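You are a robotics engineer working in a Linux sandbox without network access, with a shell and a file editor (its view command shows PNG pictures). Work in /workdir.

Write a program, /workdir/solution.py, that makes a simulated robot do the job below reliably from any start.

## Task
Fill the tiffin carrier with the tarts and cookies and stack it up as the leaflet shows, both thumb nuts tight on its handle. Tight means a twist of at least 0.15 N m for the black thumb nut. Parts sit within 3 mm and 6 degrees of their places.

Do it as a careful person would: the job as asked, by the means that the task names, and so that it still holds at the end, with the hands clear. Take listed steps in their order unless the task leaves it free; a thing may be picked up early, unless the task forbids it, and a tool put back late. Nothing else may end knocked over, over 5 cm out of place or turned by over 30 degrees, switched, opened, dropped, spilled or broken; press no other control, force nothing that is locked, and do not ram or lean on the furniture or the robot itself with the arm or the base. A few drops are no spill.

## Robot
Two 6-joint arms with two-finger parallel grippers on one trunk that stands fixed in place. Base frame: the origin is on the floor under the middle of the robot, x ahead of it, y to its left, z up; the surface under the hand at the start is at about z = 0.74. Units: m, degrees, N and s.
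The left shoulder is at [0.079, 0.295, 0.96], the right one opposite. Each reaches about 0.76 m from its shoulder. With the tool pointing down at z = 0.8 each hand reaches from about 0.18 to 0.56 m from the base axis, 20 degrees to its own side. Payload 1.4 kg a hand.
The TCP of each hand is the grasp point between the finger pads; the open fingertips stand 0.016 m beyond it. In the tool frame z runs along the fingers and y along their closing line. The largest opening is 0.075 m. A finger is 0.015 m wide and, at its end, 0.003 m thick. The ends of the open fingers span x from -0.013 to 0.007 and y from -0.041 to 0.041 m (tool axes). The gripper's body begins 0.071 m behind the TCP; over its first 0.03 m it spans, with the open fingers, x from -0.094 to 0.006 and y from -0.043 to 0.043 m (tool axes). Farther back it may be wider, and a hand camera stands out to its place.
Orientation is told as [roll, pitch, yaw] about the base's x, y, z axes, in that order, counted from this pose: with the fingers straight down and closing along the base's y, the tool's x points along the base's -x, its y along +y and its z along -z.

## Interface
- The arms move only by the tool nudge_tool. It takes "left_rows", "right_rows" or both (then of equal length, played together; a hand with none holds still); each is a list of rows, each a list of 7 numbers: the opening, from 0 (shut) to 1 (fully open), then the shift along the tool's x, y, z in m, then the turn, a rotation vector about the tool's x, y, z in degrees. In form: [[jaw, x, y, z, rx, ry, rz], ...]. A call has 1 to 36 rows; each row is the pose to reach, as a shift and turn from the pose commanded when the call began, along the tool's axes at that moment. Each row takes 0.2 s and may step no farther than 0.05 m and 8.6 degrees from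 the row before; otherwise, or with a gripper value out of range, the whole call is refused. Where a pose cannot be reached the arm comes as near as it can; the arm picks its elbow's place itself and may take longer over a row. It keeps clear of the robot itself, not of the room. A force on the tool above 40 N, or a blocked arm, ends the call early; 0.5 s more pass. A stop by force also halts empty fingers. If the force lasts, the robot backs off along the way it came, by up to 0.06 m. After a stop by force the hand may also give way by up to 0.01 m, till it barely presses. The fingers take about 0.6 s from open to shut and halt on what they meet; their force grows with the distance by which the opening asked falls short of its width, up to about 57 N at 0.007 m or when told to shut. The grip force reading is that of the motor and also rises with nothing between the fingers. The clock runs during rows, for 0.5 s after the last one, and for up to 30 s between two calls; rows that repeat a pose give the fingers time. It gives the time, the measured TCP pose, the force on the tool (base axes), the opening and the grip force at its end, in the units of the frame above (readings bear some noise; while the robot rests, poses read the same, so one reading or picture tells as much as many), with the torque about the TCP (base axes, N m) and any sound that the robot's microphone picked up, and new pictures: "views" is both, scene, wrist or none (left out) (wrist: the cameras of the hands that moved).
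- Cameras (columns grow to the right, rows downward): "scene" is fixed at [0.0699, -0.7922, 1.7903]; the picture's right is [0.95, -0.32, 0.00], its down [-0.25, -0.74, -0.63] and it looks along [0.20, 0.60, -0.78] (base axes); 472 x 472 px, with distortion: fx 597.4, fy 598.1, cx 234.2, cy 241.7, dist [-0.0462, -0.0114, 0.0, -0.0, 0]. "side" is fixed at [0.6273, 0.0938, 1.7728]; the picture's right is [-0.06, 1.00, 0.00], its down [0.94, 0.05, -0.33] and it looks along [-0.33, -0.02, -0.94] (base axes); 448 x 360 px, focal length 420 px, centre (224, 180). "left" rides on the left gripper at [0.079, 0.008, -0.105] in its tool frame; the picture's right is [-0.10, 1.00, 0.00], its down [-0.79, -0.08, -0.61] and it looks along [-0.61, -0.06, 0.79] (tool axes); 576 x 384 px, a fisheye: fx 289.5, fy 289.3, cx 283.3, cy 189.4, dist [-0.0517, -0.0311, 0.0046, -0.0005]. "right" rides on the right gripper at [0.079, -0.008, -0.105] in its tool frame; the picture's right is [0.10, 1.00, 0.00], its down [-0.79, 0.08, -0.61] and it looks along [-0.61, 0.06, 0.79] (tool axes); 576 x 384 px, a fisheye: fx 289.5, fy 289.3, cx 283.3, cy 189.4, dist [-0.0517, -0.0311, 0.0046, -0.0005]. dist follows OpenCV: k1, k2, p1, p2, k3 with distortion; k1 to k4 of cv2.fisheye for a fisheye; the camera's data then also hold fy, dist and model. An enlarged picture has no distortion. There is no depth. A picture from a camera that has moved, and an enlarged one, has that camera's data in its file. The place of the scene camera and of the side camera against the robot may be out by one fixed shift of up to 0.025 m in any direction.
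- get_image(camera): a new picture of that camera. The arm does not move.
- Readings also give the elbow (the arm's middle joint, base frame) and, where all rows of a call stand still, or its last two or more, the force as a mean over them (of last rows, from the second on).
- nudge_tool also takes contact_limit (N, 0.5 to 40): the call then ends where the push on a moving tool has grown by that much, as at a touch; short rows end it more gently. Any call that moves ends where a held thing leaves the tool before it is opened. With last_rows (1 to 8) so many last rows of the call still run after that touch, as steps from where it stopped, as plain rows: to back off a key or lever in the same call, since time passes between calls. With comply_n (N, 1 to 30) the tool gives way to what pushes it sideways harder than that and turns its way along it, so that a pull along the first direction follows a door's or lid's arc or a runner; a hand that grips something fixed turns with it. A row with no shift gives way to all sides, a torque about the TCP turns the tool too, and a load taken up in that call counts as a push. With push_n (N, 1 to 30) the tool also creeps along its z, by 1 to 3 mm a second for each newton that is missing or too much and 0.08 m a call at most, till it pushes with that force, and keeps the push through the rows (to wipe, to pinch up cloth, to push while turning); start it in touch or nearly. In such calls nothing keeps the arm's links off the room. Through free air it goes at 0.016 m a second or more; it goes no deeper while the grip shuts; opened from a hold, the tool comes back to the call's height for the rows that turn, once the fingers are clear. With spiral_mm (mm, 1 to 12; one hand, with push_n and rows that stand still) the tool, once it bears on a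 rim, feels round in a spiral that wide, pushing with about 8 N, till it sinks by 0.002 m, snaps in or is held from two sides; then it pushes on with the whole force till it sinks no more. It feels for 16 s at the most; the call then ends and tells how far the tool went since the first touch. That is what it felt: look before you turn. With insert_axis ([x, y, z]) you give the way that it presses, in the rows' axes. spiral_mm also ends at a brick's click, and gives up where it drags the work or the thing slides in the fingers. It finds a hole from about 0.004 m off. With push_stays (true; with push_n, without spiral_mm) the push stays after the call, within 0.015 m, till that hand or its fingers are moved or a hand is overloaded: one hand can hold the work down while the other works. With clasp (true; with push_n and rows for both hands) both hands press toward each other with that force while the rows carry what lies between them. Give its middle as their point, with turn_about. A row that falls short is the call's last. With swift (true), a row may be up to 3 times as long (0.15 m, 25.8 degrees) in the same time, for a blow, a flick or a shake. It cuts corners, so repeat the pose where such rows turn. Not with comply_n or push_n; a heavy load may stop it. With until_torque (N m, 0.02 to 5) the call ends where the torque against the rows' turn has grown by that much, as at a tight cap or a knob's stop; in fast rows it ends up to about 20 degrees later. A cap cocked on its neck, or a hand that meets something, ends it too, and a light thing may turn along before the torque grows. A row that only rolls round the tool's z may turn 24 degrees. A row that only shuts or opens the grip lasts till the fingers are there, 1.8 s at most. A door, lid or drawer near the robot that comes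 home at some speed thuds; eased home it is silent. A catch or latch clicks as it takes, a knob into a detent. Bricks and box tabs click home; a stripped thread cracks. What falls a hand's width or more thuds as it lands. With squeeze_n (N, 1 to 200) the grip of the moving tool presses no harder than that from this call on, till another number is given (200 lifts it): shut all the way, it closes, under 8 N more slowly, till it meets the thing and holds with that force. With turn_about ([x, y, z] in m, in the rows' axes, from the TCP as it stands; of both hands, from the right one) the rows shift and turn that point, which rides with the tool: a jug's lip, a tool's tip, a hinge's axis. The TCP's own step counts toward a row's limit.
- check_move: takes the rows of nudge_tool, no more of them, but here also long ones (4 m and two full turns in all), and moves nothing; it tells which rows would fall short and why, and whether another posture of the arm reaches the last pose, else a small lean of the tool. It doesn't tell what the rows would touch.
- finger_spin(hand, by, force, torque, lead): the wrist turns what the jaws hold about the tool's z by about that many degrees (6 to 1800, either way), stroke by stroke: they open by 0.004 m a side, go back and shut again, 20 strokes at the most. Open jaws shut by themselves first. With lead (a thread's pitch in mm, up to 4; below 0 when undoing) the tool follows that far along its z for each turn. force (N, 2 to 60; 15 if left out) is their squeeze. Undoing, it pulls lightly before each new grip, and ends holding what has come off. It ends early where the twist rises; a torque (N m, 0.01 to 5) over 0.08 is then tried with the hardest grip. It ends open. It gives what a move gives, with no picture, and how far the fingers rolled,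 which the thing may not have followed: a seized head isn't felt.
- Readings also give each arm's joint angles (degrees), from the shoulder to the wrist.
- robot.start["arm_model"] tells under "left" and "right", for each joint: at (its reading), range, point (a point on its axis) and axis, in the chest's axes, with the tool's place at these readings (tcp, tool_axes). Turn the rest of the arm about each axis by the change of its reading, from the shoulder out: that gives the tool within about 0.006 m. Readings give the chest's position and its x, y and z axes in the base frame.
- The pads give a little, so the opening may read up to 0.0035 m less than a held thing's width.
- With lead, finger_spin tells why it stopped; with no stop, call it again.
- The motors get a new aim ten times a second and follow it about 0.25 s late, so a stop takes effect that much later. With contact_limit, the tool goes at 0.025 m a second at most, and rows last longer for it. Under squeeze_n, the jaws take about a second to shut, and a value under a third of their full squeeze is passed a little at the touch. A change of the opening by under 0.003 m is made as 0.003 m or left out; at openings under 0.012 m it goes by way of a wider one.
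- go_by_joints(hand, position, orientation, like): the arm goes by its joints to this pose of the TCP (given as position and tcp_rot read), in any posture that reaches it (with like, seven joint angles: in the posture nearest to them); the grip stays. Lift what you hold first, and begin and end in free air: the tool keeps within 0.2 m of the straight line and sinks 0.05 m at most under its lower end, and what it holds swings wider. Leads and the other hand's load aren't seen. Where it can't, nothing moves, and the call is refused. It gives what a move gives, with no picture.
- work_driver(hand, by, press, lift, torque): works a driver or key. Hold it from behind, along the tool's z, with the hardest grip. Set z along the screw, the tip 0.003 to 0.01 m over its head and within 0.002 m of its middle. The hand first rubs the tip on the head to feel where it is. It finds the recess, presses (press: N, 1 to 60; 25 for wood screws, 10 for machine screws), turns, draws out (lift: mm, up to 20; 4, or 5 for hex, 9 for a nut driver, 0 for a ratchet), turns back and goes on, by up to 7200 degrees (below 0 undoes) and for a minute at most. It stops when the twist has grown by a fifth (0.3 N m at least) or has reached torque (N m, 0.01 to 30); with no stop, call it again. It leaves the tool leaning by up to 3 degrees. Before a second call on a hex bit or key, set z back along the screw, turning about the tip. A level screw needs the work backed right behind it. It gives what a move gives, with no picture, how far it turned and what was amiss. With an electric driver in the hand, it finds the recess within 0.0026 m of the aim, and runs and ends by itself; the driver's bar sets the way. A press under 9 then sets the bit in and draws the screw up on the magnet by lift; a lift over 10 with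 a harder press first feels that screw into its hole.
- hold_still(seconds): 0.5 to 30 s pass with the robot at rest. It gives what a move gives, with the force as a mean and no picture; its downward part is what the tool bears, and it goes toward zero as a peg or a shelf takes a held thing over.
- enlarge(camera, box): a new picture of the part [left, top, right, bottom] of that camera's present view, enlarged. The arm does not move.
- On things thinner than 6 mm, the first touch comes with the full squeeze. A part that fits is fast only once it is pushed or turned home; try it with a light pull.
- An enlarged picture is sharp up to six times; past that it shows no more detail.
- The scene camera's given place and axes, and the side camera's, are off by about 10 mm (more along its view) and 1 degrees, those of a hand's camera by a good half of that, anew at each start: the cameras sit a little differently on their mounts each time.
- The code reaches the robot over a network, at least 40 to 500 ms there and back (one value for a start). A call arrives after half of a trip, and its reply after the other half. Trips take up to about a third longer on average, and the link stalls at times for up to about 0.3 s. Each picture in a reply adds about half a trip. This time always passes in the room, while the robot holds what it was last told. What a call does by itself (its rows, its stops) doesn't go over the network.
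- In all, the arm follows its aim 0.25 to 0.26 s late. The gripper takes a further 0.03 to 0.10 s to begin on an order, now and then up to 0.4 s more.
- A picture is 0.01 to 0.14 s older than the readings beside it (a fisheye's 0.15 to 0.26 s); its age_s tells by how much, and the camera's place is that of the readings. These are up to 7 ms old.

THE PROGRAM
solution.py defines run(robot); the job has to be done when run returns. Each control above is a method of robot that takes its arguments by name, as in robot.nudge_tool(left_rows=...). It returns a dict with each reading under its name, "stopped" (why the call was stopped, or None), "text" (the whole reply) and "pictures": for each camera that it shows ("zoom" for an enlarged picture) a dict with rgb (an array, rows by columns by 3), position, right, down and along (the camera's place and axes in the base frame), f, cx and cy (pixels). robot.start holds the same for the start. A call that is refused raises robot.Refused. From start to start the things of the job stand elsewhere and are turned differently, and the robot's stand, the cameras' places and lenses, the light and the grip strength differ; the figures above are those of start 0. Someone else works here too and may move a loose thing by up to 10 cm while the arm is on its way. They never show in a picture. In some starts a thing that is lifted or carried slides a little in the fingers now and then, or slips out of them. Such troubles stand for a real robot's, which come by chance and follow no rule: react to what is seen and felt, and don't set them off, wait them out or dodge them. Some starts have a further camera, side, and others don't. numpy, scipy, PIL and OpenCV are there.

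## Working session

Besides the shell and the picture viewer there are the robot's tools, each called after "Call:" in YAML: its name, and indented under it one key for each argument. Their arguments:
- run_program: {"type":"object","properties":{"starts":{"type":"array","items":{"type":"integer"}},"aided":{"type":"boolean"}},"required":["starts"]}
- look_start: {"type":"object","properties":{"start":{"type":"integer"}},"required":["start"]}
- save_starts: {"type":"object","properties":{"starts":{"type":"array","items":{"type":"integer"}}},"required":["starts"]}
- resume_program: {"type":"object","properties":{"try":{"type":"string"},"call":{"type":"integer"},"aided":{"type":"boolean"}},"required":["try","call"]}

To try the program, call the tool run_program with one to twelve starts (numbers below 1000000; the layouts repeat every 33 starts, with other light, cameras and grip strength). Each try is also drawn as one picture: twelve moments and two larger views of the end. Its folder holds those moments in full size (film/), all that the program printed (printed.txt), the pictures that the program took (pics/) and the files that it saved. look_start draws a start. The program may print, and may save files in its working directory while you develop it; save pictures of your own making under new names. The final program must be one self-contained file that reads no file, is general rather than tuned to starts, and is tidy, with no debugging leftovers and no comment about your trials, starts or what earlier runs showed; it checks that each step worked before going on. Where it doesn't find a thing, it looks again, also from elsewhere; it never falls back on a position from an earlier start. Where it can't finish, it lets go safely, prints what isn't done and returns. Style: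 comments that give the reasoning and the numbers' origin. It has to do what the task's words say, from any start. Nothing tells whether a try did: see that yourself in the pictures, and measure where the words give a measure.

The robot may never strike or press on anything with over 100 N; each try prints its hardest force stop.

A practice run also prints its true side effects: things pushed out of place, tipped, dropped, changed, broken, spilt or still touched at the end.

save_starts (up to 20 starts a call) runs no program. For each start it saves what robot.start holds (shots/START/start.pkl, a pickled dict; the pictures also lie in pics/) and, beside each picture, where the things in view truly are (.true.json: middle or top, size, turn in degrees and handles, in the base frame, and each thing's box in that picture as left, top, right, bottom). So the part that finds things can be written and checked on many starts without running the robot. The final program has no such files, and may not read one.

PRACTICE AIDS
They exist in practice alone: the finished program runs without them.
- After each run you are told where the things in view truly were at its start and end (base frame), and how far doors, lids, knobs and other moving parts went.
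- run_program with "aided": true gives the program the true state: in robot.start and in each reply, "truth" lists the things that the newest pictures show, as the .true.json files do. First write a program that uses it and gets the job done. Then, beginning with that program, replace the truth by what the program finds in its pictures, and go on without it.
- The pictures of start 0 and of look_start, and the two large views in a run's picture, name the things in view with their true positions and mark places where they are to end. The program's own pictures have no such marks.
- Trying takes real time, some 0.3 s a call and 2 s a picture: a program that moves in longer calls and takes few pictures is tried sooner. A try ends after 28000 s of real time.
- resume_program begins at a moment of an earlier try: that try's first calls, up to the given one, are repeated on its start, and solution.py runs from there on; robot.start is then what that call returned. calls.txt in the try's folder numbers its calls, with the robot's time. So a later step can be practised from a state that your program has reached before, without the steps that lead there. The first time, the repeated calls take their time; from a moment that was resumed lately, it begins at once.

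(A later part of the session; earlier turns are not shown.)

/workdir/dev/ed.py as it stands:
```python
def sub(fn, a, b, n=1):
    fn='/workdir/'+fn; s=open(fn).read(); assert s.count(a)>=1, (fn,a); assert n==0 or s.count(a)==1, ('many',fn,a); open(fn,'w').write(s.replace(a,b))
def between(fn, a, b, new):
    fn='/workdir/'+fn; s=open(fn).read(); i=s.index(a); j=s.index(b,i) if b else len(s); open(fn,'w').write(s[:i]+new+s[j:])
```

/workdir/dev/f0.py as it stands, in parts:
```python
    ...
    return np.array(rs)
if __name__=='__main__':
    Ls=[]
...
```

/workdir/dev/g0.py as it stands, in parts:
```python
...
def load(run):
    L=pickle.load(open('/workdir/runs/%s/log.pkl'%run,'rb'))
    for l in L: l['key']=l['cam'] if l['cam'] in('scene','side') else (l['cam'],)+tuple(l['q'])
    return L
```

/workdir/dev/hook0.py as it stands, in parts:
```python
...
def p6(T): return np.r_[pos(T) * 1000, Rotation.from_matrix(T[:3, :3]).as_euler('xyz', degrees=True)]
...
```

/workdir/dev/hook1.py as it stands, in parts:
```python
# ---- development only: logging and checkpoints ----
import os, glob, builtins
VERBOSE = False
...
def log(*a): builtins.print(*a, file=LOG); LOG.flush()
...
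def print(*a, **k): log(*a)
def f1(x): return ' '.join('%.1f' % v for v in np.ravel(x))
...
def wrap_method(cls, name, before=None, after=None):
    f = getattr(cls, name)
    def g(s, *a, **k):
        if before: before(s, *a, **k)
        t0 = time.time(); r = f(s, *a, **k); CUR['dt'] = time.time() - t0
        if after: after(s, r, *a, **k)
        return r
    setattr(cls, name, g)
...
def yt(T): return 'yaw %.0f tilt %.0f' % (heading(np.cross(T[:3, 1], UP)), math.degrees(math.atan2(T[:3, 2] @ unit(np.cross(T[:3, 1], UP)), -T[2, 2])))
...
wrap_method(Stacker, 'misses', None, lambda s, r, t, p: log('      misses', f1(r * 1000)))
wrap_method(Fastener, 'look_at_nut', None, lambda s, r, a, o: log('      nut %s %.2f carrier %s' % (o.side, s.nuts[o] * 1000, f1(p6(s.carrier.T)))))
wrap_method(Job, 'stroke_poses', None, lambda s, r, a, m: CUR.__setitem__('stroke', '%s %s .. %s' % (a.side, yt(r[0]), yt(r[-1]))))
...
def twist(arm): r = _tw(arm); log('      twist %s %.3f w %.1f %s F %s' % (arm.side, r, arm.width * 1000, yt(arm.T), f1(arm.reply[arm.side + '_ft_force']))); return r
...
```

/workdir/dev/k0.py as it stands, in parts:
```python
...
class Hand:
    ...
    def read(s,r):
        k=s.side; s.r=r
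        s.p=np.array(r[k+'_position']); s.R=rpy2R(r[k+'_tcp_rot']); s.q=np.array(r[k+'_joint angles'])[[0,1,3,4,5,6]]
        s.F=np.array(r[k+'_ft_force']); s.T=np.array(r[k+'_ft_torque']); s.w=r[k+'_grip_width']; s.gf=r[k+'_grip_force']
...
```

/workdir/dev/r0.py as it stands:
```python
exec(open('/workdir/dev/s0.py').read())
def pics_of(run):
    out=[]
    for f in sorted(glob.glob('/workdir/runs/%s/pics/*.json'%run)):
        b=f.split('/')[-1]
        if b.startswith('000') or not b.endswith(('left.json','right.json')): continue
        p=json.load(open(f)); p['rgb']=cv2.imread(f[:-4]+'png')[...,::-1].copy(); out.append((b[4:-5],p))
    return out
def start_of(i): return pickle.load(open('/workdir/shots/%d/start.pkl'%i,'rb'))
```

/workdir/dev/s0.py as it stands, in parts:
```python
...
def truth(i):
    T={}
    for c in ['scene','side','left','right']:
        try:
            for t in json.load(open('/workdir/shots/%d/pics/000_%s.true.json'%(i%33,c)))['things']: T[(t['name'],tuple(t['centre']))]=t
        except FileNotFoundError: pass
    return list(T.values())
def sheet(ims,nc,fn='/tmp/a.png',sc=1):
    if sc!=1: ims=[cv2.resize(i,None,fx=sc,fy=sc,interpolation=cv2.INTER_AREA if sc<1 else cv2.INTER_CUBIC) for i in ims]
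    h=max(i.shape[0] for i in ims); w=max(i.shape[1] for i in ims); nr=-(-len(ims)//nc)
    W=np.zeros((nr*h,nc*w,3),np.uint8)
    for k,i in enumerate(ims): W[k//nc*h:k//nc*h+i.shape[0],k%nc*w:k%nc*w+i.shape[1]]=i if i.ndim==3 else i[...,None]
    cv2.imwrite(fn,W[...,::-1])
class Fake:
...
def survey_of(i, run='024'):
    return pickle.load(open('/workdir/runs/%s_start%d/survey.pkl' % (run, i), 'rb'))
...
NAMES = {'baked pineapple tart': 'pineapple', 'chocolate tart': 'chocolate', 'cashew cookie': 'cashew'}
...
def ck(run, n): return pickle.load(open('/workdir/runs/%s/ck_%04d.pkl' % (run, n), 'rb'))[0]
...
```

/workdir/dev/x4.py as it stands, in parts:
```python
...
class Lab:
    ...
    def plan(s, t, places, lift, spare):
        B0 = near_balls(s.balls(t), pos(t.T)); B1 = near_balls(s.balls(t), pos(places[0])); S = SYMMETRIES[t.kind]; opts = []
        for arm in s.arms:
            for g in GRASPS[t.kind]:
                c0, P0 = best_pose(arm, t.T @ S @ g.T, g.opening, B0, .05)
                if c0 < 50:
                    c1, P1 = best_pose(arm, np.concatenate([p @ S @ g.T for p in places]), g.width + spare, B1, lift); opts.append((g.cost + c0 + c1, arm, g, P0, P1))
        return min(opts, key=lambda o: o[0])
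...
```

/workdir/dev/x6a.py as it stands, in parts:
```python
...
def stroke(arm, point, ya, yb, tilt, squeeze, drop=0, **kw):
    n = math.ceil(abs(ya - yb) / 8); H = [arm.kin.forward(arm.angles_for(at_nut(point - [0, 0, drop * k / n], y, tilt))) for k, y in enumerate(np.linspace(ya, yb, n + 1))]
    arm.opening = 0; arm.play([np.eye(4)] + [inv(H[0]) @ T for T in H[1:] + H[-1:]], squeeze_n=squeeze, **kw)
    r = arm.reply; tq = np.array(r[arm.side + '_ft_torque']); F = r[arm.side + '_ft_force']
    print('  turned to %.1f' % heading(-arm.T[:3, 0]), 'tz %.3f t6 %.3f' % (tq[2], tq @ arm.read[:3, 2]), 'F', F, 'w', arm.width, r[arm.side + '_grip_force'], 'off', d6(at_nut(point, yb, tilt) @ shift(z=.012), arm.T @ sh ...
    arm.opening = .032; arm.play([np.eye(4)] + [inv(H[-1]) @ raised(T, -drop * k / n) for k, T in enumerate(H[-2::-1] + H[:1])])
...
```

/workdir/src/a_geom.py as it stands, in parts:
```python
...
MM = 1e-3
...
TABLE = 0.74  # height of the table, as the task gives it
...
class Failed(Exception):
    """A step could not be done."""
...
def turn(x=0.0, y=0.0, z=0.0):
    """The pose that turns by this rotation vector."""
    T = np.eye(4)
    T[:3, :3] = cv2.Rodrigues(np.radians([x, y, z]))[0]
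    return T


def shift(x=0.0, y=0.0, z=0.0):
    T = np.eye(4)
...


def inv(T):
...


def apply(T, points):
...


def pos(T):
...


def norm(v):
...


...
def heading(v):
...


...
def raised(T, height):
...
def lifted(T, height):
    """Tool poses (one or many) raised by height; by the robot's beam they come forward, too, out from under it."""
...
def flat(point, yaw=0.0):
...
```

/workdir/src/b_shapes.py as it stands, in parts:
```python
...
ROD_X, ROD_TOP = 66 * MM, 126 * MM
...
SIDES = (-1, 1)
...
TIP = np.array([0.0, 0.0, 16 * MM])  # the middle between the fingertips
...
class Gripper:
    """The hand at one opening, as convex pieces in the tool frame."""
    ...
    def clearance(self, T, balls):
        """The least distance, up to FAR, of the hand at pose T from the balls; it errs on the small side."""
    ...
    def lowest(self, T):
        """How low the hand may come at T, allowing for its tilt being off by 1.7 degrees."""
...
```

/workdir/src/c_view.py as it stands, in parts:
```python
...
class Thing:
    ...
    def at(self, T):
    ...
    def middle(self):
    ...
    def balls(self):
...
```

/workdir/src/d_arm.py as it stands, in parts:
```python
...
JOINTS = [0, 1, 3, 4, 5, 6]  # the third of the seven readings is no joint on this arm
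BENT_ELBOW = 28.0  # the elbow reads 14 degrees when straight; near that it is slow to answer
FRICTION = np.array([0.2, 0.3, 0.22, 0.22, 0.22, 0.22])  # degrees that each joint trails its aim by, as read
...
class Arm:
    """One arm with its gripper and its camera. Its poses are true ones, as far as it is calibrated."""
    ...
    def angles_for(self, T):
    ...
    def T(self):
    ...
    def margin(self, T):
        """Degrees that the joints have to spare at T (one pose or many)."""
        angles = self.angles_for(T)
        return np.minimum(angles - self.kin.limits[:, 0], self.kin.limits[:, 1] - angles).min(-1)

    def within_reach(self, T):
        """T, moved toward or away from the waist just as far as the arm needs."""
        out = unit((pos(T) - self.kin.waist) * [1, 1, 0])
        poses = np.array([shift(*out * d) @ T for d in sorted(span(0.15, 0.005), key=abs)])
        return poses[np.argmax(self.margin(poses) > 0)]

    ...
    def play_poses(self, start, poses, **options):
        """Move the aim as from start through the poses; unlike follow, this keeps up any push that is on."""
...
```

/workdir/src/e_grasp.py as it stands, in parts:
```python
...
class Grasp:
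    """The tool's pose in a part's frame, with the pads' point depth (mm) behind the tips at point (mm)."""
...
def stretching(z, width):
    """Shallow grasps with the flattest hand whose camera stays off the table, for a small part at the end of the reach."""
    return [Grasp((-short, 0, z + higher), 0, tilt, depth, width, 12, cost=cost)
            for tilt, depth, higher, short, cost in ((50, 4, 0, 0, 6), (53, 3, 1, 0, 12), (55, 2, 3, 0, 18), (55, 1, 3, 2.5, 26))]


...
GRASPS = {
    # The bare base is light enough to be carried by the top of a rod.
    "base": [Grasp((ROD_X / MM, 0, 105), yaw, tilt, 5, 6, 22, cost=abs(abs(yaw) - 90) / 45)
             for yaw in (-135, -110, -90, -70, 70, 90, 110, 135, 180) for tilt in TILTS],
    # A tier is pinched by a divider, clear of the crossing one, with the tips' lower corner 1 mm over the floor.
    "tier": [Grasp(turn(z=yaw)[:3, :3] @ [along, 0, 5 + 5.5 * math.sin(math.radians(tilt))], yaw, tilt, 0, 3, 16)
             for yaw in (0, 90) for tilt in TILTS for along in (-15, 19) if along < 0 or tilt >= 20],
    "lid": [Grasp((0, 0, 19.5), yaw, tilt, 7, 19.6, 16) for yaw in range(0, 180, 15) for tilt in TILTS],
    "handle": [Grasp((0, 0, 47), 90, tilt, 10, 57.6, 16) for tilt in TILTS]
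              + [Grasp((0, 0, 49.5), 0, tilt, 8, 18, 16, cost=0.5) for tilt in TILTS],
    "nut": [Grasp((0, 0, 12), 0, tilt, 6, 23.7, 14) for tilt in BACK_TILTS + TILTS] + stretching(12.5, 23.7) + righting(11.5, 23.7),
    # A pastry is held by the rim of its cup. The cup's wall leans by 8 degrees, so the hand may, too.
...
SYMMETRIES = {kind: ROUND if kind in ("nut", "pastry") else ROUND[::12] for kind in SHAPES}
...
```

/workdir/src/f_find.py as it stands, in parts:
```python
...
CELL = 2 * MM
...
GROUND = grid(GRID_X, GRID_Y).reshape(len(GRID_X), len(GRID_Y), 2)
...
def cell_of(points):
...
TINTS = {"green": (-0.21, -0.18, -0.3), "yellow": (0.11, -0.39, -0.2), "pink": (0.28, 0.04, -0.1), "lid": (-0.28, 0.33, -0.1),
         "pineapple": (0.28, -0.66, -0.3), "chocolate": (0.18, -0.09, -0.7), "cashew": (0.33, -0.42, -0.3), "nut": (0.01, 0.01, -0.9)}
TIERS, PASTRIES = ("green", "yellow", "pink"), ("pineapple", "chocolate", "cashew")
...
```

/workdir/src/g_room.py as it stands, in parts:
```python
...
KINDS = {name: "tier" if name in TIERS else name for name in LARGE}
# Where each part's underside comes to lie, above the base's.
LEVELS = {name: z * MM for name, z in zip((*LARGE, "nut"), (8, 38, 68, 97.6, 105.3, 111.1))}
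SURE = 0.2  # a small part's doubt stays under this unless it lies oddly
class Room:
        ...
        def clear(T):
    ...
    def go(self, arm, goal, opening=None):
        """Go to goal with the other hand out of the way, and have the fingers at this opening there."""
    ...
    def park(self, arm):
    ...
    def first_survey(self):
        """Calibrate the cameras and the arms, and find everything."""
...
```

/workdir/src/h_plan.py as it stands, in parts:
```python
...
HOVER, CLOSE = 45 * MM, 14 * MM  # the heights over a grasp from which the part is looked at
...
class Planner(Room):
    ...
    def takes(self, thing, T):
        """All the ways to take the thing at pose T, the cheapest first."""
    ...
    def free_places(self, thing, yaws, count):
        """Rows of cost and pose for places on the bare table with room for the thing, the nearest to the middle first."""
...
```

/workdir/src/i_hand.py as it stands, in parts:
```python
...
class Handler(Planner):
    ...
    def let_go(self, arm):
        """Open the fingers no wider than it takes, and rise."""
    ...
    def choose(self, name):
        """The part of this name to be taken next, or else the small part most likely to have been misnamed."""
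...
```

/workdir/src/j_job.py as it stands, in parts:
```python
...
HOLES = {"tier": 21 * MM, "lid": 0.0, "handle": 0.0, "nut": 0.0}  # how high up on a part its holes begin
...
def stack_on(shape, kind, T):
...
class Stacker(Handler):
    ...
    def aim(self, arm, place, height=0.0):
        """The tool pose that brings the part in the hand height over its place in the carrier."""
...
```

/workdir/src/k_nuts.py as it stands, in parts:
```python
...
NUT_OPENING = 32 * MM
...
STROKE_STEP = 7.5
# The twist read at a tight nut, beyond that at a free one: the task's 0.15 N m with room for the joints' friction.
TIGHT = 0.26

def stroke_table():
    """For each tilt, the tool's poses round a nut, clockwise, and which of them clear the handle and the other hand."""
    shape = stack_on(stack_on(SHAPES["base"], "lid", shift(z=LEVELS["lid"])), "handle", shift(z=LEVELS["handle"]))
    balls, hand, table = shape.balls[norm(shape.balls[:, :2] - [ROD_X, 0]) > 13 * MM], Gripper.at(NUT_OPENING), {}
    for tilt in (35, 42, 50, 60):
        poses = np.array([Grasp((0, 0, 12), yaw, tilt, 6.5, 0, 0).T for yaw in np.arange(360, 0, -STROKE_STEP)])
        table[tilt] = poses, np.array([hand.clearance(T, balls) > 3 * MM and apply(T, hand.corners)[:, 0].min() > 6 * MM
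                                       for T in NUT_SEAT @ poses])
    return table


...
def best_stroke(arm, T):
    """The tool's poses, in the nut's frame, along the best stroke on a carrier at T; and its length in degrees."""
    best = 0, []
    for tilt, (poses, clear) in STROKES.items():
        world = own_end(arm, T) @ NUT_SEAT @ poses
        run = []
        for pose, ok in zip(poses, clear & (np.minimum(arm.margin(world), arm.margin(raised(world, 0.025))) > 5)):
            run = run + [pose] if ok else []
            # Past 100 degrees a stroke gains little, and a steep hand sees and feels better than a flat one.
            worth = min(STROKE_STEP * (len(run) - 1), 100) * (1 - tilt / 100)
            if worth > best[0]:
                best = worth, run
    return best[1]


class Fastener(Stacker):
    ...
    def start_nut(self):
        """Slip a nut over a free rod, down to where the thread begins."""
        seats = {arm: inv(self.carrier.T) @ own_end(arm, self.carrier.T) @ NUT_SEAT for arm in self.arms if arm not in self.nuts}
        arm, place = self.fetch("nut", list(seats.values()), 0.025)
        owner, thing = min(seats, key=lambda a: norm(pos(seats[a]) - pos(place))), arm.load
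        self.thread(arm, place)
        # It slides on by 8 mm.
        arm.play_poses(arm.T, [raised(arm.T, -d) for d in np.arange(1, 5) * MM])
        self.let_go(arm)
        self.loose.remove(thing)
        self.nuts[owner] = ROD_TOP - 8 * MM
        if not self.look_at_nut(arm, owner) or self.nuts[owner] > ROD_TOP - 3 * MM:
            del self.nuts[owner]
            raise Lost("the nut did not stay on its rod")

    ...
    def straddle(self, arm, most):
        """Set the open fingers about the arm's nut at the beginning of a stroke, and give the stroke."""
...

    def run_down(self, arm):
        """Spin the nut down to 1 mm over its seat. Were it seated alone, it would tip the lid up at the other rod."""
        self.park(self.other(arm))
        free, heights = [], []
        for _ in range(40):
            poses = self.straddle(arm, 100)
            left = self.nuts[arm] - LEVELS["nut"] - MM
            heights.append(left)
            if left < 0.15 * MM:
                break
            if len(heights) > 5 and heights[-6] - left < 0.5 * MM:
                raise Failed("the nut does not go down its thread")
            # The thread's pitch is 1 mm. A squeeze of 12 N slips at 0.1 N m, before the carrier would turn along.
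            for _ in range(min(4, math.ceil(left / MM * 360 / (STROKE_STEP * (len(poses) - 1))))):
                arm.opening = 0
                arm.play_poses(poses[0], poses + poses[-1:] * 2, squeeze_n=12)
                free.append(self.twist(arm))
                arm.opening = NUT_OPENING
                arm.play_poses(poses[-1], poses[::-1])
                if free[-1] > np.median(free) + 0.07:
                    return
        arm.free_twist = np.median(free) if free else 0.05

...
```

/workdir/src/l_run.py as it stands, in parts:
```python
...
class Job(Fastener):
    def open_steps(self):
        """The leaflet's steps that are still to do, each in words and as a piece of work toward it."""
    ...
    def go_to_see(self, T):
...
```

```bash
cd /workdir; cat > /tmp/e.py <<'EOF'
exec(open('/workdir/dev/ed.py').read())
sub('src/g_room.py', '97.6, 105.3, 111.1', '97.6, 105.3, 112')
between('src/k_nuts.py', '# The twist read at a tight nut', '\n\ndef stroke_table', '''PITCH = 1 * MM  # as measured: six turns take a nut from the top of the thread to its seat
# Twists as read (N m). A free nut reads 0.05, for the joints' friction, give or take 0.025. A light grip of 12 N
# slips at 0.15, before the carrier would turn along. Tight is the task's 0.15 beyond free, and as much again to be safe.
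LIGHT, HARD, SNUG, TIGHT = 12, 45, 0.125, 0.31
''')
between('src/k_nuts.py', '    def run_down(self, arm):', None, '''    def run_down(self):
        """Spin the nuts down with a light grip till they are snug.

        One nut seated well ahead of the other would tip the lid up at the other rod, so the higher one goes next.
        """
        last_turns = dict.fromkeys(self.arms, 0.0)  # made where the seat seems less than a turn away
        for _ in range(60):
            arm = max((arm for arm in self.arms if last_turns[arm] < 2), key=self.nuts.get, default=None)
            if not arm:
                return
            poses = self.straddle(arm, 100)
            turns, free_turns = STROKE_STEP * (len(poses) - 1) / 360, (self.nuts[arm] - LEVELS["nut"]) / PITCH - 0.8
            for _ in range(np.clip(int(free_turns / turns), 1, 4)):
                arm.opening = 0
                arm.play_poses(poses[0], poses + poses[-1:] * 2, squeeze_n=LIGHT)
                if free_turns < 0:
                    last_turns[arm] += 2 if self.twist(arm) > SNUG else turns
                arm.opening = NUT_OPENING
                arm.play_poses(poses[-1], poses[::-1])
                self.nuts[arm] -= turns * PITCH
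        raise Failed("the nuts do not go down their threads")

    def hold_nut(self, arm):
        """Take hold of the arm's nut at the beginning of a short stroke, and give the stroke."""
        poses = self.straddle(arm, 55)
        arm.grip(0, squeeze_n=LIGHT)
        if abs(arm.width - 22.5 * MM) > 3 * MM:
            raise Failed("the %s hand did not close on its nut" % arm.side)
        return poses

    def wrench(self, arm, poses):
        """Turn the held nut step by step along the stroke, let go of it, and tell whether it came tight."""
        arm.grip(0, squeeze_n=HARD)
        for k in range(1, len(poses)):
            arm.play_poses(poses[k - 1], [poses[k]] * 3)
            tight = self.twist(arm) > TIGHT
            if tight:
                break
        arm.play_poses(poses[k], [poses[k - 1]] * 2)  # the wrist is wound up by more than this step
        arm.opening = NUT_OPENING
        arm.play_poses(poses[k - 1], poses[k - 1:k] * 2 + poses[k - 1::-1])
        return tight

    def tighten(self):
        """Tighten each nut while the other hand holds the carrier by the other; then try the first one again."""
        strokes = {arm: self.hold_nut(arm) for arm in self.arms}
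        for arm in (*self.arms, self.arms[0]):
            for _ in range(8):
                tight = self.wrench(arm, strokes[arm])
                strokes[arm] = self.hold_nut(arm)
                if tight:
                    break
            else:
                raise Failed("the %s nut does not come tight" % arm.side)
        for arm in self.arms:
            arm.grip(NUT_OPENING)
            arm.follow([raised(arm.T, 25 * MM)], pace=0.01)

    def fasten(self):
        for arm in self.arms:
            self.park(arm)
        self.run_down()
        self.tighten()
        self.tight = True
''')
sub('src/k_nuts.py', '''        # It slides on by 8 mm.
''', '''        # It slides on by 8 mm.
''')
sub('dev/hook1.py', '''wrap_method(Fastener, 'look_at_nut', None, lambda s, r, a, o: log('      nut %s %.2f carrier %s' % (o.side, s.nuts[o] * 1000, f1(p6(s.carrier.T)))))''',
'''def inside_truth(J):
    tr = J.arms[0].robot.last.get('truth')
    if not tr: return ''
    tr = tr['things'] if isinstance(tr, dict) else tr
    base = [t for t in tr if 'base' in t['name']]
    if not base: return 'no base of %d' % len(tr)
    B = inv(flat(base[0]['centre'], base[0]['yaw'])); P = [apply(B, t['centre']) * 1000 for t in tr if 'tart' in t['name'] or 'cookie' in t['name']]
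    return 'TRUE base %s %s offs %s' % (base[0]['centre'][:2], base[0]['yaw'], f1([norm(abs(p[:2]) - 22.3) for p in P if norm(p[:2]) < 55]))
wrap_method(Fastener, 'look_at_nut', None, lambda s, r, a, o: log('      nut %s %.2f carrier %s %s' % (o.side, s.nuts[o] * 1000, f1(p6(s.carrier.T)), inside_truth(s))))
wrap_method(Stacker, 'look_at_work', None, lambda s, r, a: a.load.kind != 'pastry' and log('      ', inside_truth(s)))''')
EOF
python /tmp/e.py
cat > dev/plan.py <<'EOF'
# offline run of the whole plan with perfect senses: python dev/plan.py layouts...
exec(open('/workdir/dev/r0.py').read())
import os
CK = {int(p.split('start')[1].split('/')[0]): p.split('/')[-2] for p in glob.glob('/workdir/runs/03[578]_start*/ck_0030.pkl')}
def surveyed(i):
    fn = '/tmp/J%d.pkl' % i
    if i in CK: return ck(CK[i], 30)
    if os.path.exists(fn): return pickle.load(open(fn, 'rb'))
    if i == 18: st, P = start_of(18), pics_of('037_start18')
    else: st, S = survey_of(i); P = [(s, p) for s, _, p in S]
    J = Job(Fake(st)); J.tour = lambda sway: [(J.arms[s == 'right'], p) for s, p in P]
    J.first_survey(); del J.tour
    for a in J.arms: a.robot = None
    for k, c in list(globals().items()):
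        if isinstance(c, type) and c.__module__ in ('__main__', 'builtins') and k in vars(_mod) and k != 'Fake':
            try: c.__module__ = 'sol'
            except TypeError: pass
    pickle.dump(J, open(fn, 'wb')); return J
OUT = []
def stub():
    def follow(a, path, *p, **k):
        a.angles = a.angles_for(path[-1])
        if a.margin(np.array(path)).min() < -3: OUT.append('[margin %.0f]' % a.margin(np.array(path)).min())
        if a.load: a.load.T = a.T @ a.held
        return True
    Arm.follow = follow; Arm.settle = lambda *a, **k: None; Arm.look = lambda *a, **k: None; Arm.play_poses = lambda *a, **k: True
    def grip(a, o, **k): a.opening = o; a.width = o or CUR['w']
    Arm.grip = grip
    Handler.look_at_part = Handler.refit_load = lambda *a, **k: True; Stacker.look_at_work = lambda *a: None
    def inspect(s, arm, t):
        if t.doubt > SURE: s.loose.remove(t); OUT.append('mirage')
        t.examined = True
    Handler.inspect = inspect
    pick = Handler.pick
    def pick2(s, t, m):
        CUR['w'] = m.grasp.width; ex = t.examined; p = pos(t.T)
        r = pick(s, t, m)
        if r: OUT.append('%s%s%s:%.0f' % (t.name[:4], m.arm.side[0].upper(), '' if m.end is not None and norm(pos(m.end)[:2] - pos(s.carrier.T)[:2]) < .07 else '>', m.cost) + ('(%.0f,%.0f %s)' % (p[0] * 1000, p[1] * 1000, yt(m.start @ m.grasp.T)) if m.cost > 14 else ''))
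        return r
    Handler.pick = pick2
    def put_down(s, arm, place):
        t = arm.load; s.go(arm, raised(place, HOVER) @ inv(arm.held)); arm.follow([place @ inv(arm.held)]); s.let_go(arm); t.T, t.examined = place, True
    Handler.put_down = put_down
    def thread(s, arm, place): s.go(arm, s.aim(arm, place, ROD_TOP - HOLES[arm.load.kind] - place[2, 3] + 8 * MM)); arm.follow([s.aim(arm, place, ROD_TOP - HOLES[arm.load.kind] - place[2, 3] - 4 * MM)])
    Stacker.thread = thread
    def check(s, arm, name): s.stacked.append(name); s.carrier.shape, s.filling = stack_on(s.carrier.shape, KINDS[name], shift(z=LEVELS[name])), []
    Stacker.check_stacked = check
    def review(s): s.go_to_see(raised(s.carrier.T, LEVELS[s.stacked[-1]] + .015)); s.filled = len(s.stacked)
    Stacker.review = review
    Fastener.look_at_nut = lambda *a: True
    def fasten(s):
        for a in s.arms: s.park(a)
        for a in s.arms: s.straddle(a, 100)
        OUT.append('stroke %s' % [STROKE_STEP * (len(best_stroke(a, s.carrier.T)) - 1) for a in s.arms]); s.tight = True
    Fastener.fasten = fasten
CUR = {}
if __name__ == '__main__':
    ids = [int(a) for a in sys.argv[1:]]; Js = [surveyed(i) for i in ids]; stub()
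    for i, J in zip(ids, Js):
        OUT.clear(); t0 = time.time(); tr = truth(i); errs = []
        for t in tr:
            n = NAMES.get(t['name']) or ('base' if 'base' in t['name'] else t['name'].split()[0]); c = [x for x in (J.carrier, *J.loose) if x.name == n]
            e = min([norm(x.middle[:2] - t['centre'][:2]) for x in c] + [9]) * 1000
            if e > 14: errs.append('%s missed' % n)
        counts = [sum(t.name == n and t.doubt < SURE for t in J.loose) for n in (*PASTRIES, 'nut', 'lid', 'handle')]
        try:
            while J.open_steps(): J.open_steps()[0][1]()
        except Failed as e: OUT.append('FAILED %s %s' % (e, [(t.name, (pos(t.T)[:2] * 1000).round().tolist()) for t in J.loose if t.name in str(e)]))
        print(i, counts if counts != [4, 4, 4, 2, 1, 1] else '', errs or '', ' '.join(OUT), '%.0fs' % (time.time() - t0), flush=True)
EOF
export OMP_NUM_THREADS=1; (timeout 560 python dev/plan.py 1 17 27 8 10 3 4 12 > /tmp/p1.txt 2>&1 & timeout 560 python dev/plan.py 0 2 5 6 7 9 11 13 > /tmp/p2.txt 2>&1; wait); cat /tmp/p1.txt /tmp/p2.txt
```

```text
1   greeL:2 pineR:5 pineL:5 pineR:6 pineR:9 yellL:1 chocR:3 chocL:3 chocL:7 chocR:7 pinkL:1 cashL:3 cashR:5 cashL:7 cashL:6 lidL:1 handL:1 nutL:1 nutL:5 stroke [105.0, 105.0] 28s
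17   greeL:5 pineR:5 pineR>:23(707,-90 yaw 30 tilt 50) pineL:8 pineR:8 pineR:11 yellR:1 chocR:3 chocL:3 chocR:6 chocR:7 FAILED no hand can bring the pink to its place [('pink', [743.0, 177.0])] 18s
27   greeL:3 pineL:5 pineL:7 pineL:11 pineL:11 yellL:1 chocL:4 chocL:3 chocL:6 chocL:10 pinkL:3 cashL:4 cashL:5 cashL:7 FAILED no hand can bring the cashew to its place [('cashew', [706.0, 11.0])] 16s
8 [np.int64(4), np.int64(3), np.int64(4), np.int64(2), 1, 1]  greeL:3 pineR:5 pineR:9 pineR:8 pineR>:10 pineL:8 yellL:1 chocR:11 chocL:3 chocL:7 mirage mirage FAILED no chocolate is to be seen [] 15s
10 [np.int64(3), np.int64(4), np.int64(4), np.int64(2), 1, 1]  greeL:3 pineR:7 pineL>:6 pineR:5 pineR:7 mirage mirage FAILED no pineapple is to be seen [] 13s
3 [np.int64(2), np.int64(4), np.int64(4), np.int64(2), 1, 1]  baseL:6 greeL:4 pineR:6 pineR:13 mirage mirage mirage mirage FAILED no pineapple is to be seen [] 10s
4   greeL:4 pineL:5 pineR:6 pineL>:17(668,19 yaw 9 tilt 47) pineL:7 pineL:20(627,75 yaw -26 tilt 30) yellL:2 chocL:3 chocR:6 chocR:8 chocL:8 pinkL:2 cashL:3 cashR:4 cashL:7 cashL:6 lidL:1 handL:1 nutL:0 nutL:1 stroke [105.0, 90.0] 28s
12   baseL:8 greeL:4 pineL:5 pineL:6 pineR>:9 pineL:8 pineL:11 yellL:2 chocL:3 chocR:5 chocL:7 chocR:8 pinkL:1 cashL:3 cashR:4 cashL:6 cashR>:7 cashL:6 lidL:1 handL>:2 handL:1 nutL:1 nutL:2 stroke [90.0, 82.5] 23s
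0   greeL:3 pineR:5 pineL:7 pineR:6 pineR:9 yellR:1 chocR:3 chocL:3 chocR:6 chocR:6 pinkL:1 cashR:3 cashL:3 cashR:6 cashR:6 lidL:1 handL:1 nutL:1 nutR:0 stroke [105.0, 105.0] 24s
2 [np.int64(3), np.int64(4), np.int64(4), np.int64(2), 1, 1]  greeL:4 pineL:5 pineR:5 pineL:10 mirage mirage mirage mirage mirage FAILED no pineapple is to be seen [] 8s
5 [np.int64(3), np.int64(4), np.int64(4), np.int64(2), 1, 1]  baseL:4 greeL:2 pineR:5 pineL:5 pineL:7 mirage mirage mirage mirage FAILED no pineapple is to be seen [] 11s
6 [np.int64(3), np.int64(4), np.int64(3), np.int64(2), 1, 1]  greeL:2 pineL:5 pineR:5 pineR:8 mirage mirage mirage mirage mirage FAILED no pineapple is to be seen [] 11s
7 [np.int64(4), np.int64(3), np.int64(4), np.int64(2), 1, 1]  greeL:2 pineR:5 pineR:6 pineL:6 pineR:9 yellL:1 chocL:3 chocR:3 chocL:4 mirage mirage mirage FAILED no chocolate is to be seen [] 18s
9   greeL:6 pineR:6 pineL:5 pineL:7 pineL:8 yellL:1 chocL:3 chocR:4 chocL:7 chocR:6 pinkL:1 cashR:3 cashL:3 cashR:6 cashR:8 lidL:1 handL:1 nutL:2 nutR:1 stroke [105.0, 105.0] 23s
11   greeL:4 pineR:5 pineR:6 pineL:5 pineR:8 yellR:1 chocR:3 chocL:5 chocR:4 chocR:5 pinkL:1 cashR:3 cashR:8 cashL:4 cashR:5 lidL:1 handR:1 nutR:1 nutR:2 stroke [105.0, 105.0] 27s
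13 [np.int64(3), np.int64(4), np.int64(4), np.int64(2), 1, 1]  greeL:2 pineL:5 pineR:5 pineL:10 mirage mirage mirage FAILED no pineapple is to be seen [] 10s
```

```bash
cd /workdir; cat > /tmp/e.py <<'EOF'
exec(open('/workdir/dev/ed.py').read())
sub('dev/plan.py', '''        if t.doubt > SURE: s.loose.remove(t); OUT.append('mirage')
''', '''        real = [x for x in CUR['tr'] if x['name'] in NAMES and norm(t.middle[:2] - x['centre'][:2]) < .016]
        if real: t.name, t.doubt = NAMES[real[0]['name']], 0
        elif t.name != 'nut' or t.doubt > SURE: s.loose.remove(t); OUT.append('mirage')
''')
sub('dev/plan.py', 'tr = truth(i); errs', 'tr = CUR["tr"] = truth(i); errs')
sub('dev/plan.py', "counts = [sum(t.name == n and t.doubt < SURE for t in J.loose) for", "counts = [int(sum(t.name == n and t.doubt < SURE for t in J.loose)) for")
EOF
python /tmp/e.py
cat > /tmp/t.py <<'EOF'
__name__='x'; exec(open('/workdir/dev/plan.py').read())
for i,name in ((17,'pink'),(3,'pink'),(27,'cashew'),(17,'nut')):
    J=surveyed(i); t=max([t for t in J.loose if t.name==name and t.doubt<.2], key=lambda t:min(norm((pos(t.T)-a.kin.waist)[:2]) for a in J.arms))
    print(i,name,p6(t.T),[norm((pos(t.T)-a.kin.waist)[:2]) for a in J.arms],[heading(pos(t.T)-a.kin.waist) for a in J.arms])
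    G=GRASPS[t.kind]
    if t.kind=='tier':
        G=G+[Grasp(turn(z=a)[:3,:3]@[54.5,0,25],a+90*s,tilt,4,3,16) for a in range(0,180,15) for s in SIDES for tilt in (20,30,40,47,53,57)]+[Grasp((66,0,25),yaw,tilt,4,18,12) for yaw in range(105,256,15) for tilt in (20,30,40,47,53,57)]
    rows=[]; balls=J.balls(t)
    for arm in J.arms:
        for k,g in enumerate(G):
            P=t.T@SYMMETRIES[t.kind]@g.T; m=arm.margin(P); j=m.argmax(); H=Gripper.at(g.opening)
            if H.lowest(P[j])>TABLE-.002 and (k<len(GRASPS[t.kind]) and (t.kind=='tier' or 0<g.cost) or k>=len(GRASPS[t.kind])): rows.append((m[j],arm.side,k,k>=len(GRASPS[t.kind]),yt(P[j]),(apply(g.T,TIP)*1000).round(),'clear %.1f own %.1f low %.1f'%(H.clearance(P[j],balls)*1000,H.clearance(g.T,t.shape.balls)*1000,(H.lowest(P[j])-TABLE)*1000),arm.angles_for(P[j]).round()))
    for r in sorted(rows,key=lambda r:-r[0])[:7 if t.kind=='tier' else 4]: print('  %.1f'%r[0],*r[1:])
EOF
OMP_NUM_THREADS=1 python /tmp/t.py
```

```text
17 pink [743.37 177.34 740.    -0.    -0.   105.34] [np.float64(0.694307478436129), np.float64(0.8335150369816148)] [-10.184212375335482, 34.92890793069415]
  36.3 left 229 True yaw 0 tilt 57 [65. -3. 23.] clear 20.0 own -3.1 low 2.3 [ 6. 68. 64. -8. 96.  4.]
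  35.6 left 223 True yaw -15 tilt 57 [64. -3. 23.] clear 20.0 own -3.2 low 2.3 [ 3. 68. 64. -7. 81. -6.]
  29.7 left 228 True yaw 0 tilt 53 [65. -3. 23.] clear 20.0 own -2.6 low 14.0 [ 6. 70. 58.  1. 96.  5.]
  28.9 left 222 True yaw -15 tilt 53 [64. -3. 23.] clear 20.0 own -3.2 low 14.0 [ 3. 70. 57.  2. 81. -6.]
  27.9 left 217 True yaw -30 tilt 57 [64. -2. 23.] clear 20.0 own -1.8 low 2.3 [ -0.  71.  56.   1.  66. -17.]
  27.8 left 139 True yaw -30 tilt 57 [-41.  36.  23.] clear 18.3 own 3.4 low 2.3 [ 11.  72.  56.  -2.  75. -10.]
  27.3 left 25 True yaw 15 tilt 57 [54. -3. 23.] clear 5.7 own -2.4 low 2.3 [ 11.  72.  55.   0. 112.  16.]
3 pink [730.66 325.74 739.99   0.     0.   159.69] [np.float64(0.6712610593032753), np.float64(0.9173901157703013)] [2.206500717452933, 43.015868001515535]
  62.0 left 217 True yaw 25 tilt 57 [64. -2. 23.] clear 11.1 own -1.8 low 2.2 [  1.  55.  90. -23. 110.  12.]
  61.4 left 210 True yaw 10 tilt 53 [63. -2. 23.] clear 5.0 own -1.8 low 14.0 [ -3.  54.  89. -20.  95.   2.]
  61.0 left 205 True yaw -5 tilt 57 [63. -1. 23.] clear 2.2 own 1.0 low 2.2 [ -7.  54.  93. -27.  79.  -9.]
  60.6 left 204 True yaw -5 tilt 53 [63. -1. 23.] clear 4.6 own 0.9 low 14.0 [ -7.  54.  89. -19.  80.  -9.]
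  60.0 left 211 True yaw 10 tilt 57 [63. -2. 23.] clear 2.6 own -1.7 low 2.2 [ -3.  54.  94. -28.  95.   1.]
  59.6 left 199 True yaw -20 tilt 57 [63.  0. 23.] clear 20.0 own 4.6 low 2.2 [-11.  56.  88. -20.  64. -20.]
  57.8 left 216 True yaw 25 tilt 53 [64. -2. 23.] clear 11.4 own -1.8 low 14.0 [  0.  55.  86. -15. 109.  13.]
27 cashew [705.79  10.64 740.     0.     0.     0.  ] [np.float64(0.7075555830415292), np.float64(0.7163546914485391)] [-24.157013198301986, 25.681115454046676]
  -6.1 right 30 False yaw 30 tilt 55 [-2.  0. 16.] clear -1.8 own 5.9 low 1.2 [24. 89. 22. 15. 85. -3.]
  -13.9 left 0 False yaw 19 tilt -30 [-3. -1.  9.] clear 8.3 own 5.8 low 1.9 [ 17.  91.  14. 102.  68.  29.]
  -13.9 left 2 False yaw 56 tilt -30 [-3.  1.  9.] clear 3.6 own 5.8 low 1.9 [15. 91. 14. 97. 64. 67.]
  -13.9 left 3 False yaw 3 tilt -20 [-2. -1.  8.] clear 15.4 own 5.8 low 2.2 [19. 89. 14. 97. 77. 18.]
17 nut [711.07 -36.14 740.     0.     0.     0.  ] [np.float64(0.732771506304134), np.float64(0.702469619975675)] [-27.313795209431504, 22.053508760538307]
  9.8 right 12 False yaw 15 tilt 55 [-2.  0. 15.] clear -2.5 own 6.2 low 0.3 [23. 81. 38.  9. 96.  3.]
  6.0 right 11 False yaw 15 tilt 55 [ 2.  0. 14.] clear -3.0 own 6.2 low -0.2 [23. 83. 34. 11. 96.  3.]
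  -8.0 right 10 False yaw 15 tilt 53 [ 2.  0. 12.] clear -0.0 own 6.2 low 3.1 [23. 89. 20. 20. 95.  3.]
  -13.9 right 9 False yaw 0 tilt 50 [ 3.  0. 10.] clear 6.8 own 6.2 low 4.5 [ 25.  91.  14.  30. 108.  15.]
```

```bash
cd /workdir; cat > /tmp/t.py <<'EOF'
__name__='x'; exec(open('/workdir/dev/plan.py').read())
Js=[surveyed(i) for i in range(33)]
def reach(arm, g, az, elbow):
    ds=np.arange(.64,.76,.001); P=np.array([flat([*(arm.kin.waist[:2]+d*np.array([math.cos(math.radians(az)),math.sin(math.radians(az))])),TABLE],az)@g.T for d in ds])
    return ds[arm.angles_for(P)[:,2]>elbow].max()
g=Grasp((-2.5,0,16.4),0,55,1,29.4,12); g47=Grasp((0,0,13.4),0,47,5.5,29.4,12)
R=np.array([[[reach(a,q,az,e) for q,e in ((g47,28),(g,28),(g,20))] for a,az in zip(J.arms,(-24,24))] for J in Js])
print(R.mean(0)*1000,R.std(0)*1000,R.min(0)*1000); print(np.sort(R[:,:,2].ravel())*1000)
print(np.array([[a.errors[:6] for a in J.arms] for J in Js]).reshape(-1,6).std(0), np.array([[pos(a.offset) for a in J.arms] for J in Js]).reshape(-1,3).std(0)*1000)
for i,J in enumerate(Js):
    far=[(min(norm((pos(t.T)-a.kin.waist)[:2]) for a in J.arms),t) for t in J.loose if t.small and (t.name=='nut' and t.doubt<.2 or any(norm(t.middle[:2]-x['centre'][:2])<.016 for x in truth(i)))]
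    s=['%s %s z%.0f'%(t.name,[round(norm((pos(t.T)-a.kin.waist)[:2])*1000) for a in J.arms],t.T[2,3]*1000) for d,t in far if d>.66]
    if s: print(i,s)
EOF
OMP_NUM_THREADS=1 python /tmp/t.py
```

```text
Traceback (most recent call last):
  File "/tmp/t.py", line 2, in <module>
    Js=[surveyed(i) for i in range(33)]
        ~~~~~~~~^^^
  File "<string>", line 18, in surveyed
_pickle.PicklingError: Can't pickle <class 'x.Job'>: import of module 'x' failed
```

```bash
cd /workdir; sed -i "s/c.__module__ in ('__main__', 'builtins')/c.__module__ in ('__main__', 'builtins', 'x')/" dev/plan.py; find /tmp -name 'J*.pkl' -size -10k -delete; ls -la /tmp/J*.pkl; OMP_NUM_THREADS=1 python /tmp/t.py
```

```text
-rw-r--r-- 1 agent agent 8929021 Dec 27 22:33 /tmp/J11.pkl
-rw-r--r-- 1 agent agent 8910446 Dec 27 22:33 /tmp/J12.pkl
-rw-r--r-- 1 agent agent 8919473 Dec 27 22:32 /tmp/J2.pkl
-rw-r--r-- 1 agent agent 8913233 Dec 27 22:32 /tmp/J3.pkl
-rw-r--r-- 1 agent agent 8910673 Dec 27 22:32 /tmp/J4.pkl
-rw-r--r-- 1 agent agent 8906762 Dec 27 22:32 /tmp/J7.pkl
[[683.12 715.73 719.03]
 [682.94 715.3  718.48]] [[10.29 10.38 10.29]
 [ 8.69  8.75  8.75]] [[663. 695. 699.]
 [663. 695. 699.]]
[699. 699. 703. 703. 703. 704. 704. 705. 707. 707. 707. 707. 708. 708. 710. 710. 710. 713. 713. 713. 714. 715. 716. 717. 717. 718. 719. 719. 719. 720. 720. 720. 720. 720. 721. 722. 722. 722. 722.
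 722. 722. 722. 722. 723. 723. 724. 724. 724. 724. 724. 724. 725. 726. 727. 729. 729. 729. 730. 731. 731. 732. 733. 734. 735. 735. 738.]
[0.51 0.39 0.3  2.27 1.15 2.29] [9.08 5.57 2.47]
3 ['pineapple [888, 673] z740']
4 ['pineapple [670, 687] z740']
8 ['pineapple [697, 681] z740']
10 ['pineapple [678, 701] z740']
12 ['chocolate [732, 661] z740', 'pineapple [692, 668] z740']
17 ['nut [733, 702] z740', 'pineapple [756, 680] z740']
27 ['cashew [708, 716] z740']find: ‘/tmp/bash_tool_11d1d815-cac0-48f0-94e6-b9ecb7c7623d’: Permission denied
```

```bash
cd /workdir; cat > /tmp/e.py <<'EOF'
exec(open('/workdir/dev/ed.py').read())
sub('src/d_arm.py', 'BENT_ELBOW = 28.0  # the elbow reads 14 degrees when straight; near that it is slow to answer', 'BENT_ELBOW = 20.0  # the elbow reads 14 degrees when straight; near that it is slow to answer')
sub('src/d_arm.py', '''        """Degrees that the joints have to spare at T (one pose or many)."""
        angles = self.angles_for(T)
        return np.minimum(angles - self.kin.limits[:, 0], self.kin.limits[:, 1] - angles).min(-1)''', '''        """Degrees that the joints have to spare at T (one pose or many); those of a nearly straight elbow count for less."""
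        angles = self.angles_for(T)
        return np.minimum((angles - self.kin.limits[:, 0]) * [1, 1, 0.6, 1, 1, 1], self.kin.limits[:, 1] - angles).min(-1)''')
sub('src/d_arm.py', 'np.argmax(self.margin(poses) > 0)', 'np.argmax(self.margin(poses) > 3)')
sub('src/k_nuts.py', 'arm.margin(raised(world, 0.025))) > 5)', 'arm.margin(raised(world, 0.025))) > 6)')
sub('src/e_grasp.py', '''    return [Grasp((-short, 0, z + higher), 0, tilt, depth, width, 12, cost=cost)
''', '''    return [Grasp(turn(z=yaw)[:3, :3] @ [-short, 0, z + higher], yaw, tilt, depth, width, 12, cost=cost) for yaw in (-5, 0, 5)
''')
sub('src/e_grasp.py', '''for along in (-15, 19) if along < 0 or tilt >= 20],
''', '''for along in (-15, 19) if along < 0 or tilt >= 20]
            # Its wall gives a worse hold, but one that can be had farther off.
            + [Grasp(turn(z=yaw)[:3, :3] @ [0, 54.5 * side, 24], yaw, tilt, 4, 3, 16, cost=7)
               for yaw in range(-60, 61, 15) for side in SIDES for tilt in (30, 40, 47)],
''')
EOF
python /tmp/e.py
export OMP_NUM_THREADS=1; (timeout 570 python dev/plan.py 17 27 8 10 3 2 5 6 7 13 14 15 16 18 > /tmp/p1.txt 2>&1 & timeout 570 python dev/plan.py 19 20 21 22 23 24 25 26 28 29 30 31 32 > /tmp/p2.txt 2>&1; wait); cat /tmp/p1.txt /tmp/p2.txt | sed -E 's/ (pine|choc|cash|gree|yell|pink|lid|hand|nut)[LR]:([0-9]|1[01])\b//g'
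```

```text
17   pineR:23(707,-90 yaw 25 tilt 50) FAILED no hand can bring the pink to its place [('pink', [743.0, 177.0])] 19s
27   FAILED no hand can bring the cashew to its place [('cashew', [706.0, 11.0])] 17s
8 [4, 3, 4, 2, 1, 1]  pineR>:10 stroke [105.0, 90.0] 24s
10 [3, 4, 4, 2, 1, 1]  pineL>:7 stroke [82.5, 105.0] 23s
3 [2, 4, 4, 2, 1, 1]  baseR:6 pineR:13 pineR>:9 cashR:12 stroke [82.5, 82.5] 21s
2 [3, 4, 4, 2, 1, 1]  stroke [97.5, 97.5] 17s
5 [3, 4, 4, 2, 1, 1]  baseL:4 stroke [105.0, 97.5] 26s
6 [3, 4, 3, 2, 1, 1]  pineR:12 stroke [105.0, 105.0] 23s
7 [4, 3, 4, 2, 1, 1]  stroke [105.0, 105.0] 27s
13 [3, 4, 4, 2, 1, 1]  stroke [105.0, 90.0] 22s
14   baseL:2 stroke [105.0, 105.0] 31s
15 [3, 4, 4, 2, 1, 1]  pineR:12 stroke [105.0, 97.5] 18s
16 [3, 4, 4, 2, 1, 1]  baseL:4 stroke [105.0, 105.0] 35s
18   stroke [105.0, 105.0] 23s
19 [2, 4, 4, 2, 1, 1]  stroke [105.0, 105.0] 25s
20   stroke [105.0, 105.0] 36s
21   pineL:13 stroke [97.5, 105.0] 27s
22 [4, 4, 3, 2, 1, 1]  chocR>:8 stroke [105.0, 105.0] 35s
23 [4, 4, 5, 2, 1, 1]  baseL>:6 FAILED no hand can bring the pineapple to its place [('pineapple', [321.0, 12.0]), ('pineapple', [675.0, -164.0]), ('pineapple', [538.0, -142.0])] 2s
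24 [2, 4, 4, 2, 1, 1]  stroke [105.0, 105.0] 24s
25   stroke [105.0, 105.0] 25s
26 [4, 3, 4, 2, 1, 1]  baseL:5 [margin -19] [margin -17] [margin -17] stroke [97.5, 90.0] 19s
28 [3, 4, 4, 2, 1, 1]  stroke [105.0, 105.0] 26s
29   baseL:2 pineR>:8 stroke [105.0, 105.0] 44s
30   stroke [105.0, 105.0] 24s
31   baseL>:2 stroke [105.0, 105.0] 27s
32 [4, 3, 4, 2, 1, 1] ['chocolate missed'] baseR:2 mirage mirage FAILED no chocolate is to be seen [] 18s
```

```bash
cd /workdir; cat > /tmp/t.py <<'EOF'
__name__='x'; exec(open('/workdir/dev/plan.py').read())
import traceback
Js={i:surveyed(i) for i in (17,27,23,26,32)}; stub(); ims=[]
f0=Arm.follow
def f(a,path,*p,**k):
    if a.margin(np.array(path)).min()<-3: print('MARGIN',a.side,[x.name for x in traceback.extract_stack()[-5:-1]],a.margin(np.array(path)).round(),a.angles_for(path[int(a.margin(np.array(path)).argmin())]), p6(path[-1]))
    return f0(a,path,*p,**k)
Arm.follow=f
def draw(J,extra=None):
    im=np.full((*GROUND.shape[:2],3),90,np.uint8); im[J.bare]=200
    for b in sorted(J.balls(),key=lambda b:b[2]): 
        i,j=cell_of(b); cv2.circle(im,(int(j),int(i)),max(1,int(b[3]/CELL)),(int(min(255,(b[2]-TABLE)*3000)),80,0),-1)
    if extra is not None:
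        for p in extra: i,j=cell_of(p); cv2.circle(im,(int(j),int(i)),1,(0,0,255),-1)
    return im[::-1,::-1].copy()
for i,J in Js.items():
    CUR['tr']=truth(i); OUT.clear()
    try:
        while J.open_steps(): J.open_steps()[0][1]()
    except Failed as e:
        print(i,e,OUT[-3:],p6(J.carrier.T)); name=[n for n in TINTS if n in str(e)][0]; ex=None
        if i!=32:
            t=J.choose(name); tk=J.takes(t,t.T); print(p6(t.T),[(m.arm.side,round(m.cost),yt(m.start@m.grasp.T)) for m in tk[:6]], len(J.free_places(t,{0:0},8)))
            c=[(a.margin(P),a,g,P) for a in J.arms for g in GRASPS[t.kind] for P in t.T@SYMMETRIES[t.kind]@g.T]; c=[x for x in c if x[0]>0 and Gripper.at(x[2].opening).lowest(x[3])>TABLE-.001]
            for m,a,g,P in sorted(c,key=lambda x:-x[0])[:8]: H=Gripper.at(g.opening); print('   ',a.side,yt(P),'m %.1f lift %.1f clear %.1f clutter %.1f low %.1f'%(m,a.margin(lifted(P,HOVER)),H.clearance(P,J.balls(t))*1000,H.clearance(P,J.clutter)*1000,(H.lowest(P)-TABLE)*1000)); ex=apply(P,H.corners)
        else: print([(x['name'],x['centre'],x['tilt']) for x in truth(i) if 'choc' in x['name']], [(t.name,p6(t.T)[:2],round(t.doubt,2)) for t in surveyed(32).loose if t.name=='chocolate'])
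        ims.append(draw(J,ex))
sheet(ims,2)
EOF
OMP_NUM_THREADS=1 python /tmp/t.py
```

```text
17 no hand can bring the pink to its place ['chocL:3', 'chocR:6', 'chocR:7'] [539.34 -47.27 740.02  -0.01   0.    88.64]
[743.37 177.34 740.    -0.    -0.   105.34] [] 8
27 no hand can bring the cashew to its place ['cashL:4', 'cashL:5', 'cashL:7'] [531.99 138.96 740.     0.    -0.    84.2 ]
[705.79  10.64 740.     0.     0.     0.  ] [] 8
23 no hand can bring the pineapple to its place ['baseL>:6', 'greeL:2', 'pineL:6'] [348. 128. 740.   0.   0.  90.]
[ 675.02 -164.29  740.      0.      0.      0.  ] [] 8
    right yaw 10 tilt 55 m 31.3 lift 31.3 clear -16.9 clutter -16.9 low 1.2
    right yaw 15 tilt 55 m 31.3 lift 31.3 clear -14.5 clutter -14.5 low 1.2
    right yaw 5 tilt 55 m 31.0 lift 31.0 clear -15.9 clutter -15.9 low 1.2
    right yaw 20 tilt 55 m 30.9 lift 30.9 clear -16.9 clutter -16.9 low 1.2
    right yaw 10 tilt 55 m 30.5 lift 30.5 clear -17.1 clutter -17.1 low 0.7
    right yaw 15 tilt 55 m 30.5 lift 30.5 clear -15.5 clutter -15.5 low 0.7
    right yaw 0 tilt 55 m 30.3 lift 30.3 clear -15.7 clutter -15.7 low 1.2
    right yaw 25 tilt 55 m 30.2 lift 30.2 clear -13.5 clutter -13.5 low 1.2
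MARGIN left ['fill', 'put_in', 'go', 'route'] [ 14.  12.  11.   9.   6.   6.   5.   5.   5.   4.   4.   4.   4.   3.   3.   3.   3.   2.   2.   2.   1.   1.   1.   1.   0.   0.  -0.  -1.  -1.  -1.  -1.  -2.  -2.  -2.  -2.  -3.  -3.  -3.  -4.
  -4.  -5.  -6.  -6.  -7.  -8.  -9. -10. -11. -12. -13. -14. -15. -15. -17. -17. -18. -19. -17. -16. -14.  -6.  -1.   2.   3.] [  19.96   69.44   13.85  106.69   57.92 -115.01] [504.34  78.4  806.43 172.    30.    45.  ]
MARGIN left ['review', 'go_to_see', 'go', 'route'] [ -1.  -5. -14. -15. -17.] [  19.96   71.11   13.85  105.01   57.92 -115.01] [504.39  78.39 895.01 171.99  30.    45.  ]
MARGIN left ['review', 'go_to_see', 'go', 'route'] [-17. -17. -17. -16. -16. -16. -15. -15. -15. -14. -14. -14. -13. -13. -13. -13. -12. -12. -12. -11. -11. -11. -11. -10. -10. -10. -10.  -9.  -9.  -9.  -8.  -8.  -8.  -8.  -7.  -7.  -7.  -6.  -6.
  -6.  -6.  -5.  -5.  -5.  -4.  -4.  -4.  -4.  -3.  -3.  -3.  -3.  -2.  -2.  -2.  -1.  -1.  -1.  -1.  -0.   0.   0.   1.   1.   1.   1.   2.   2.   2.   3.   3.   3.   3.   4.   4.   4.   4.   5.
   5.   5.   6.   6.   6.   6.   7.   7.   7.  11.  14.  16.  17.  17.] [  19.86   71.12   13.85  104.92   58.16 -112.53] [ 524.    131.91  814.22 -180.    -10.    -90.  ]
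32 no chocolate is to be seen ['chocL:5', 'mirage', 'mirage'] [436. -40. 740.   0.   0.  90.]
[('chocolate tart', [0.508, -0.223, 0.751], 0), ('chocolate tart', [0.217, -0.34, 0.751], 0), ('chocolate tart', [0.185, -0.059, 0.751], 0), ('chocolate tart', [0.328, -0.245, 0.759], 0)] [('chocolate', array([ 511.04, -223.83]), np.float64(0.02)), ('chocolate', array([ 217.14, -337.35]), np.float64(0.02)), ('chocolate', array([ 332.07, -243.39]), np.float64(0.07)), ('chocolate', array([720., 588.]), np.float64(0.56))]
```

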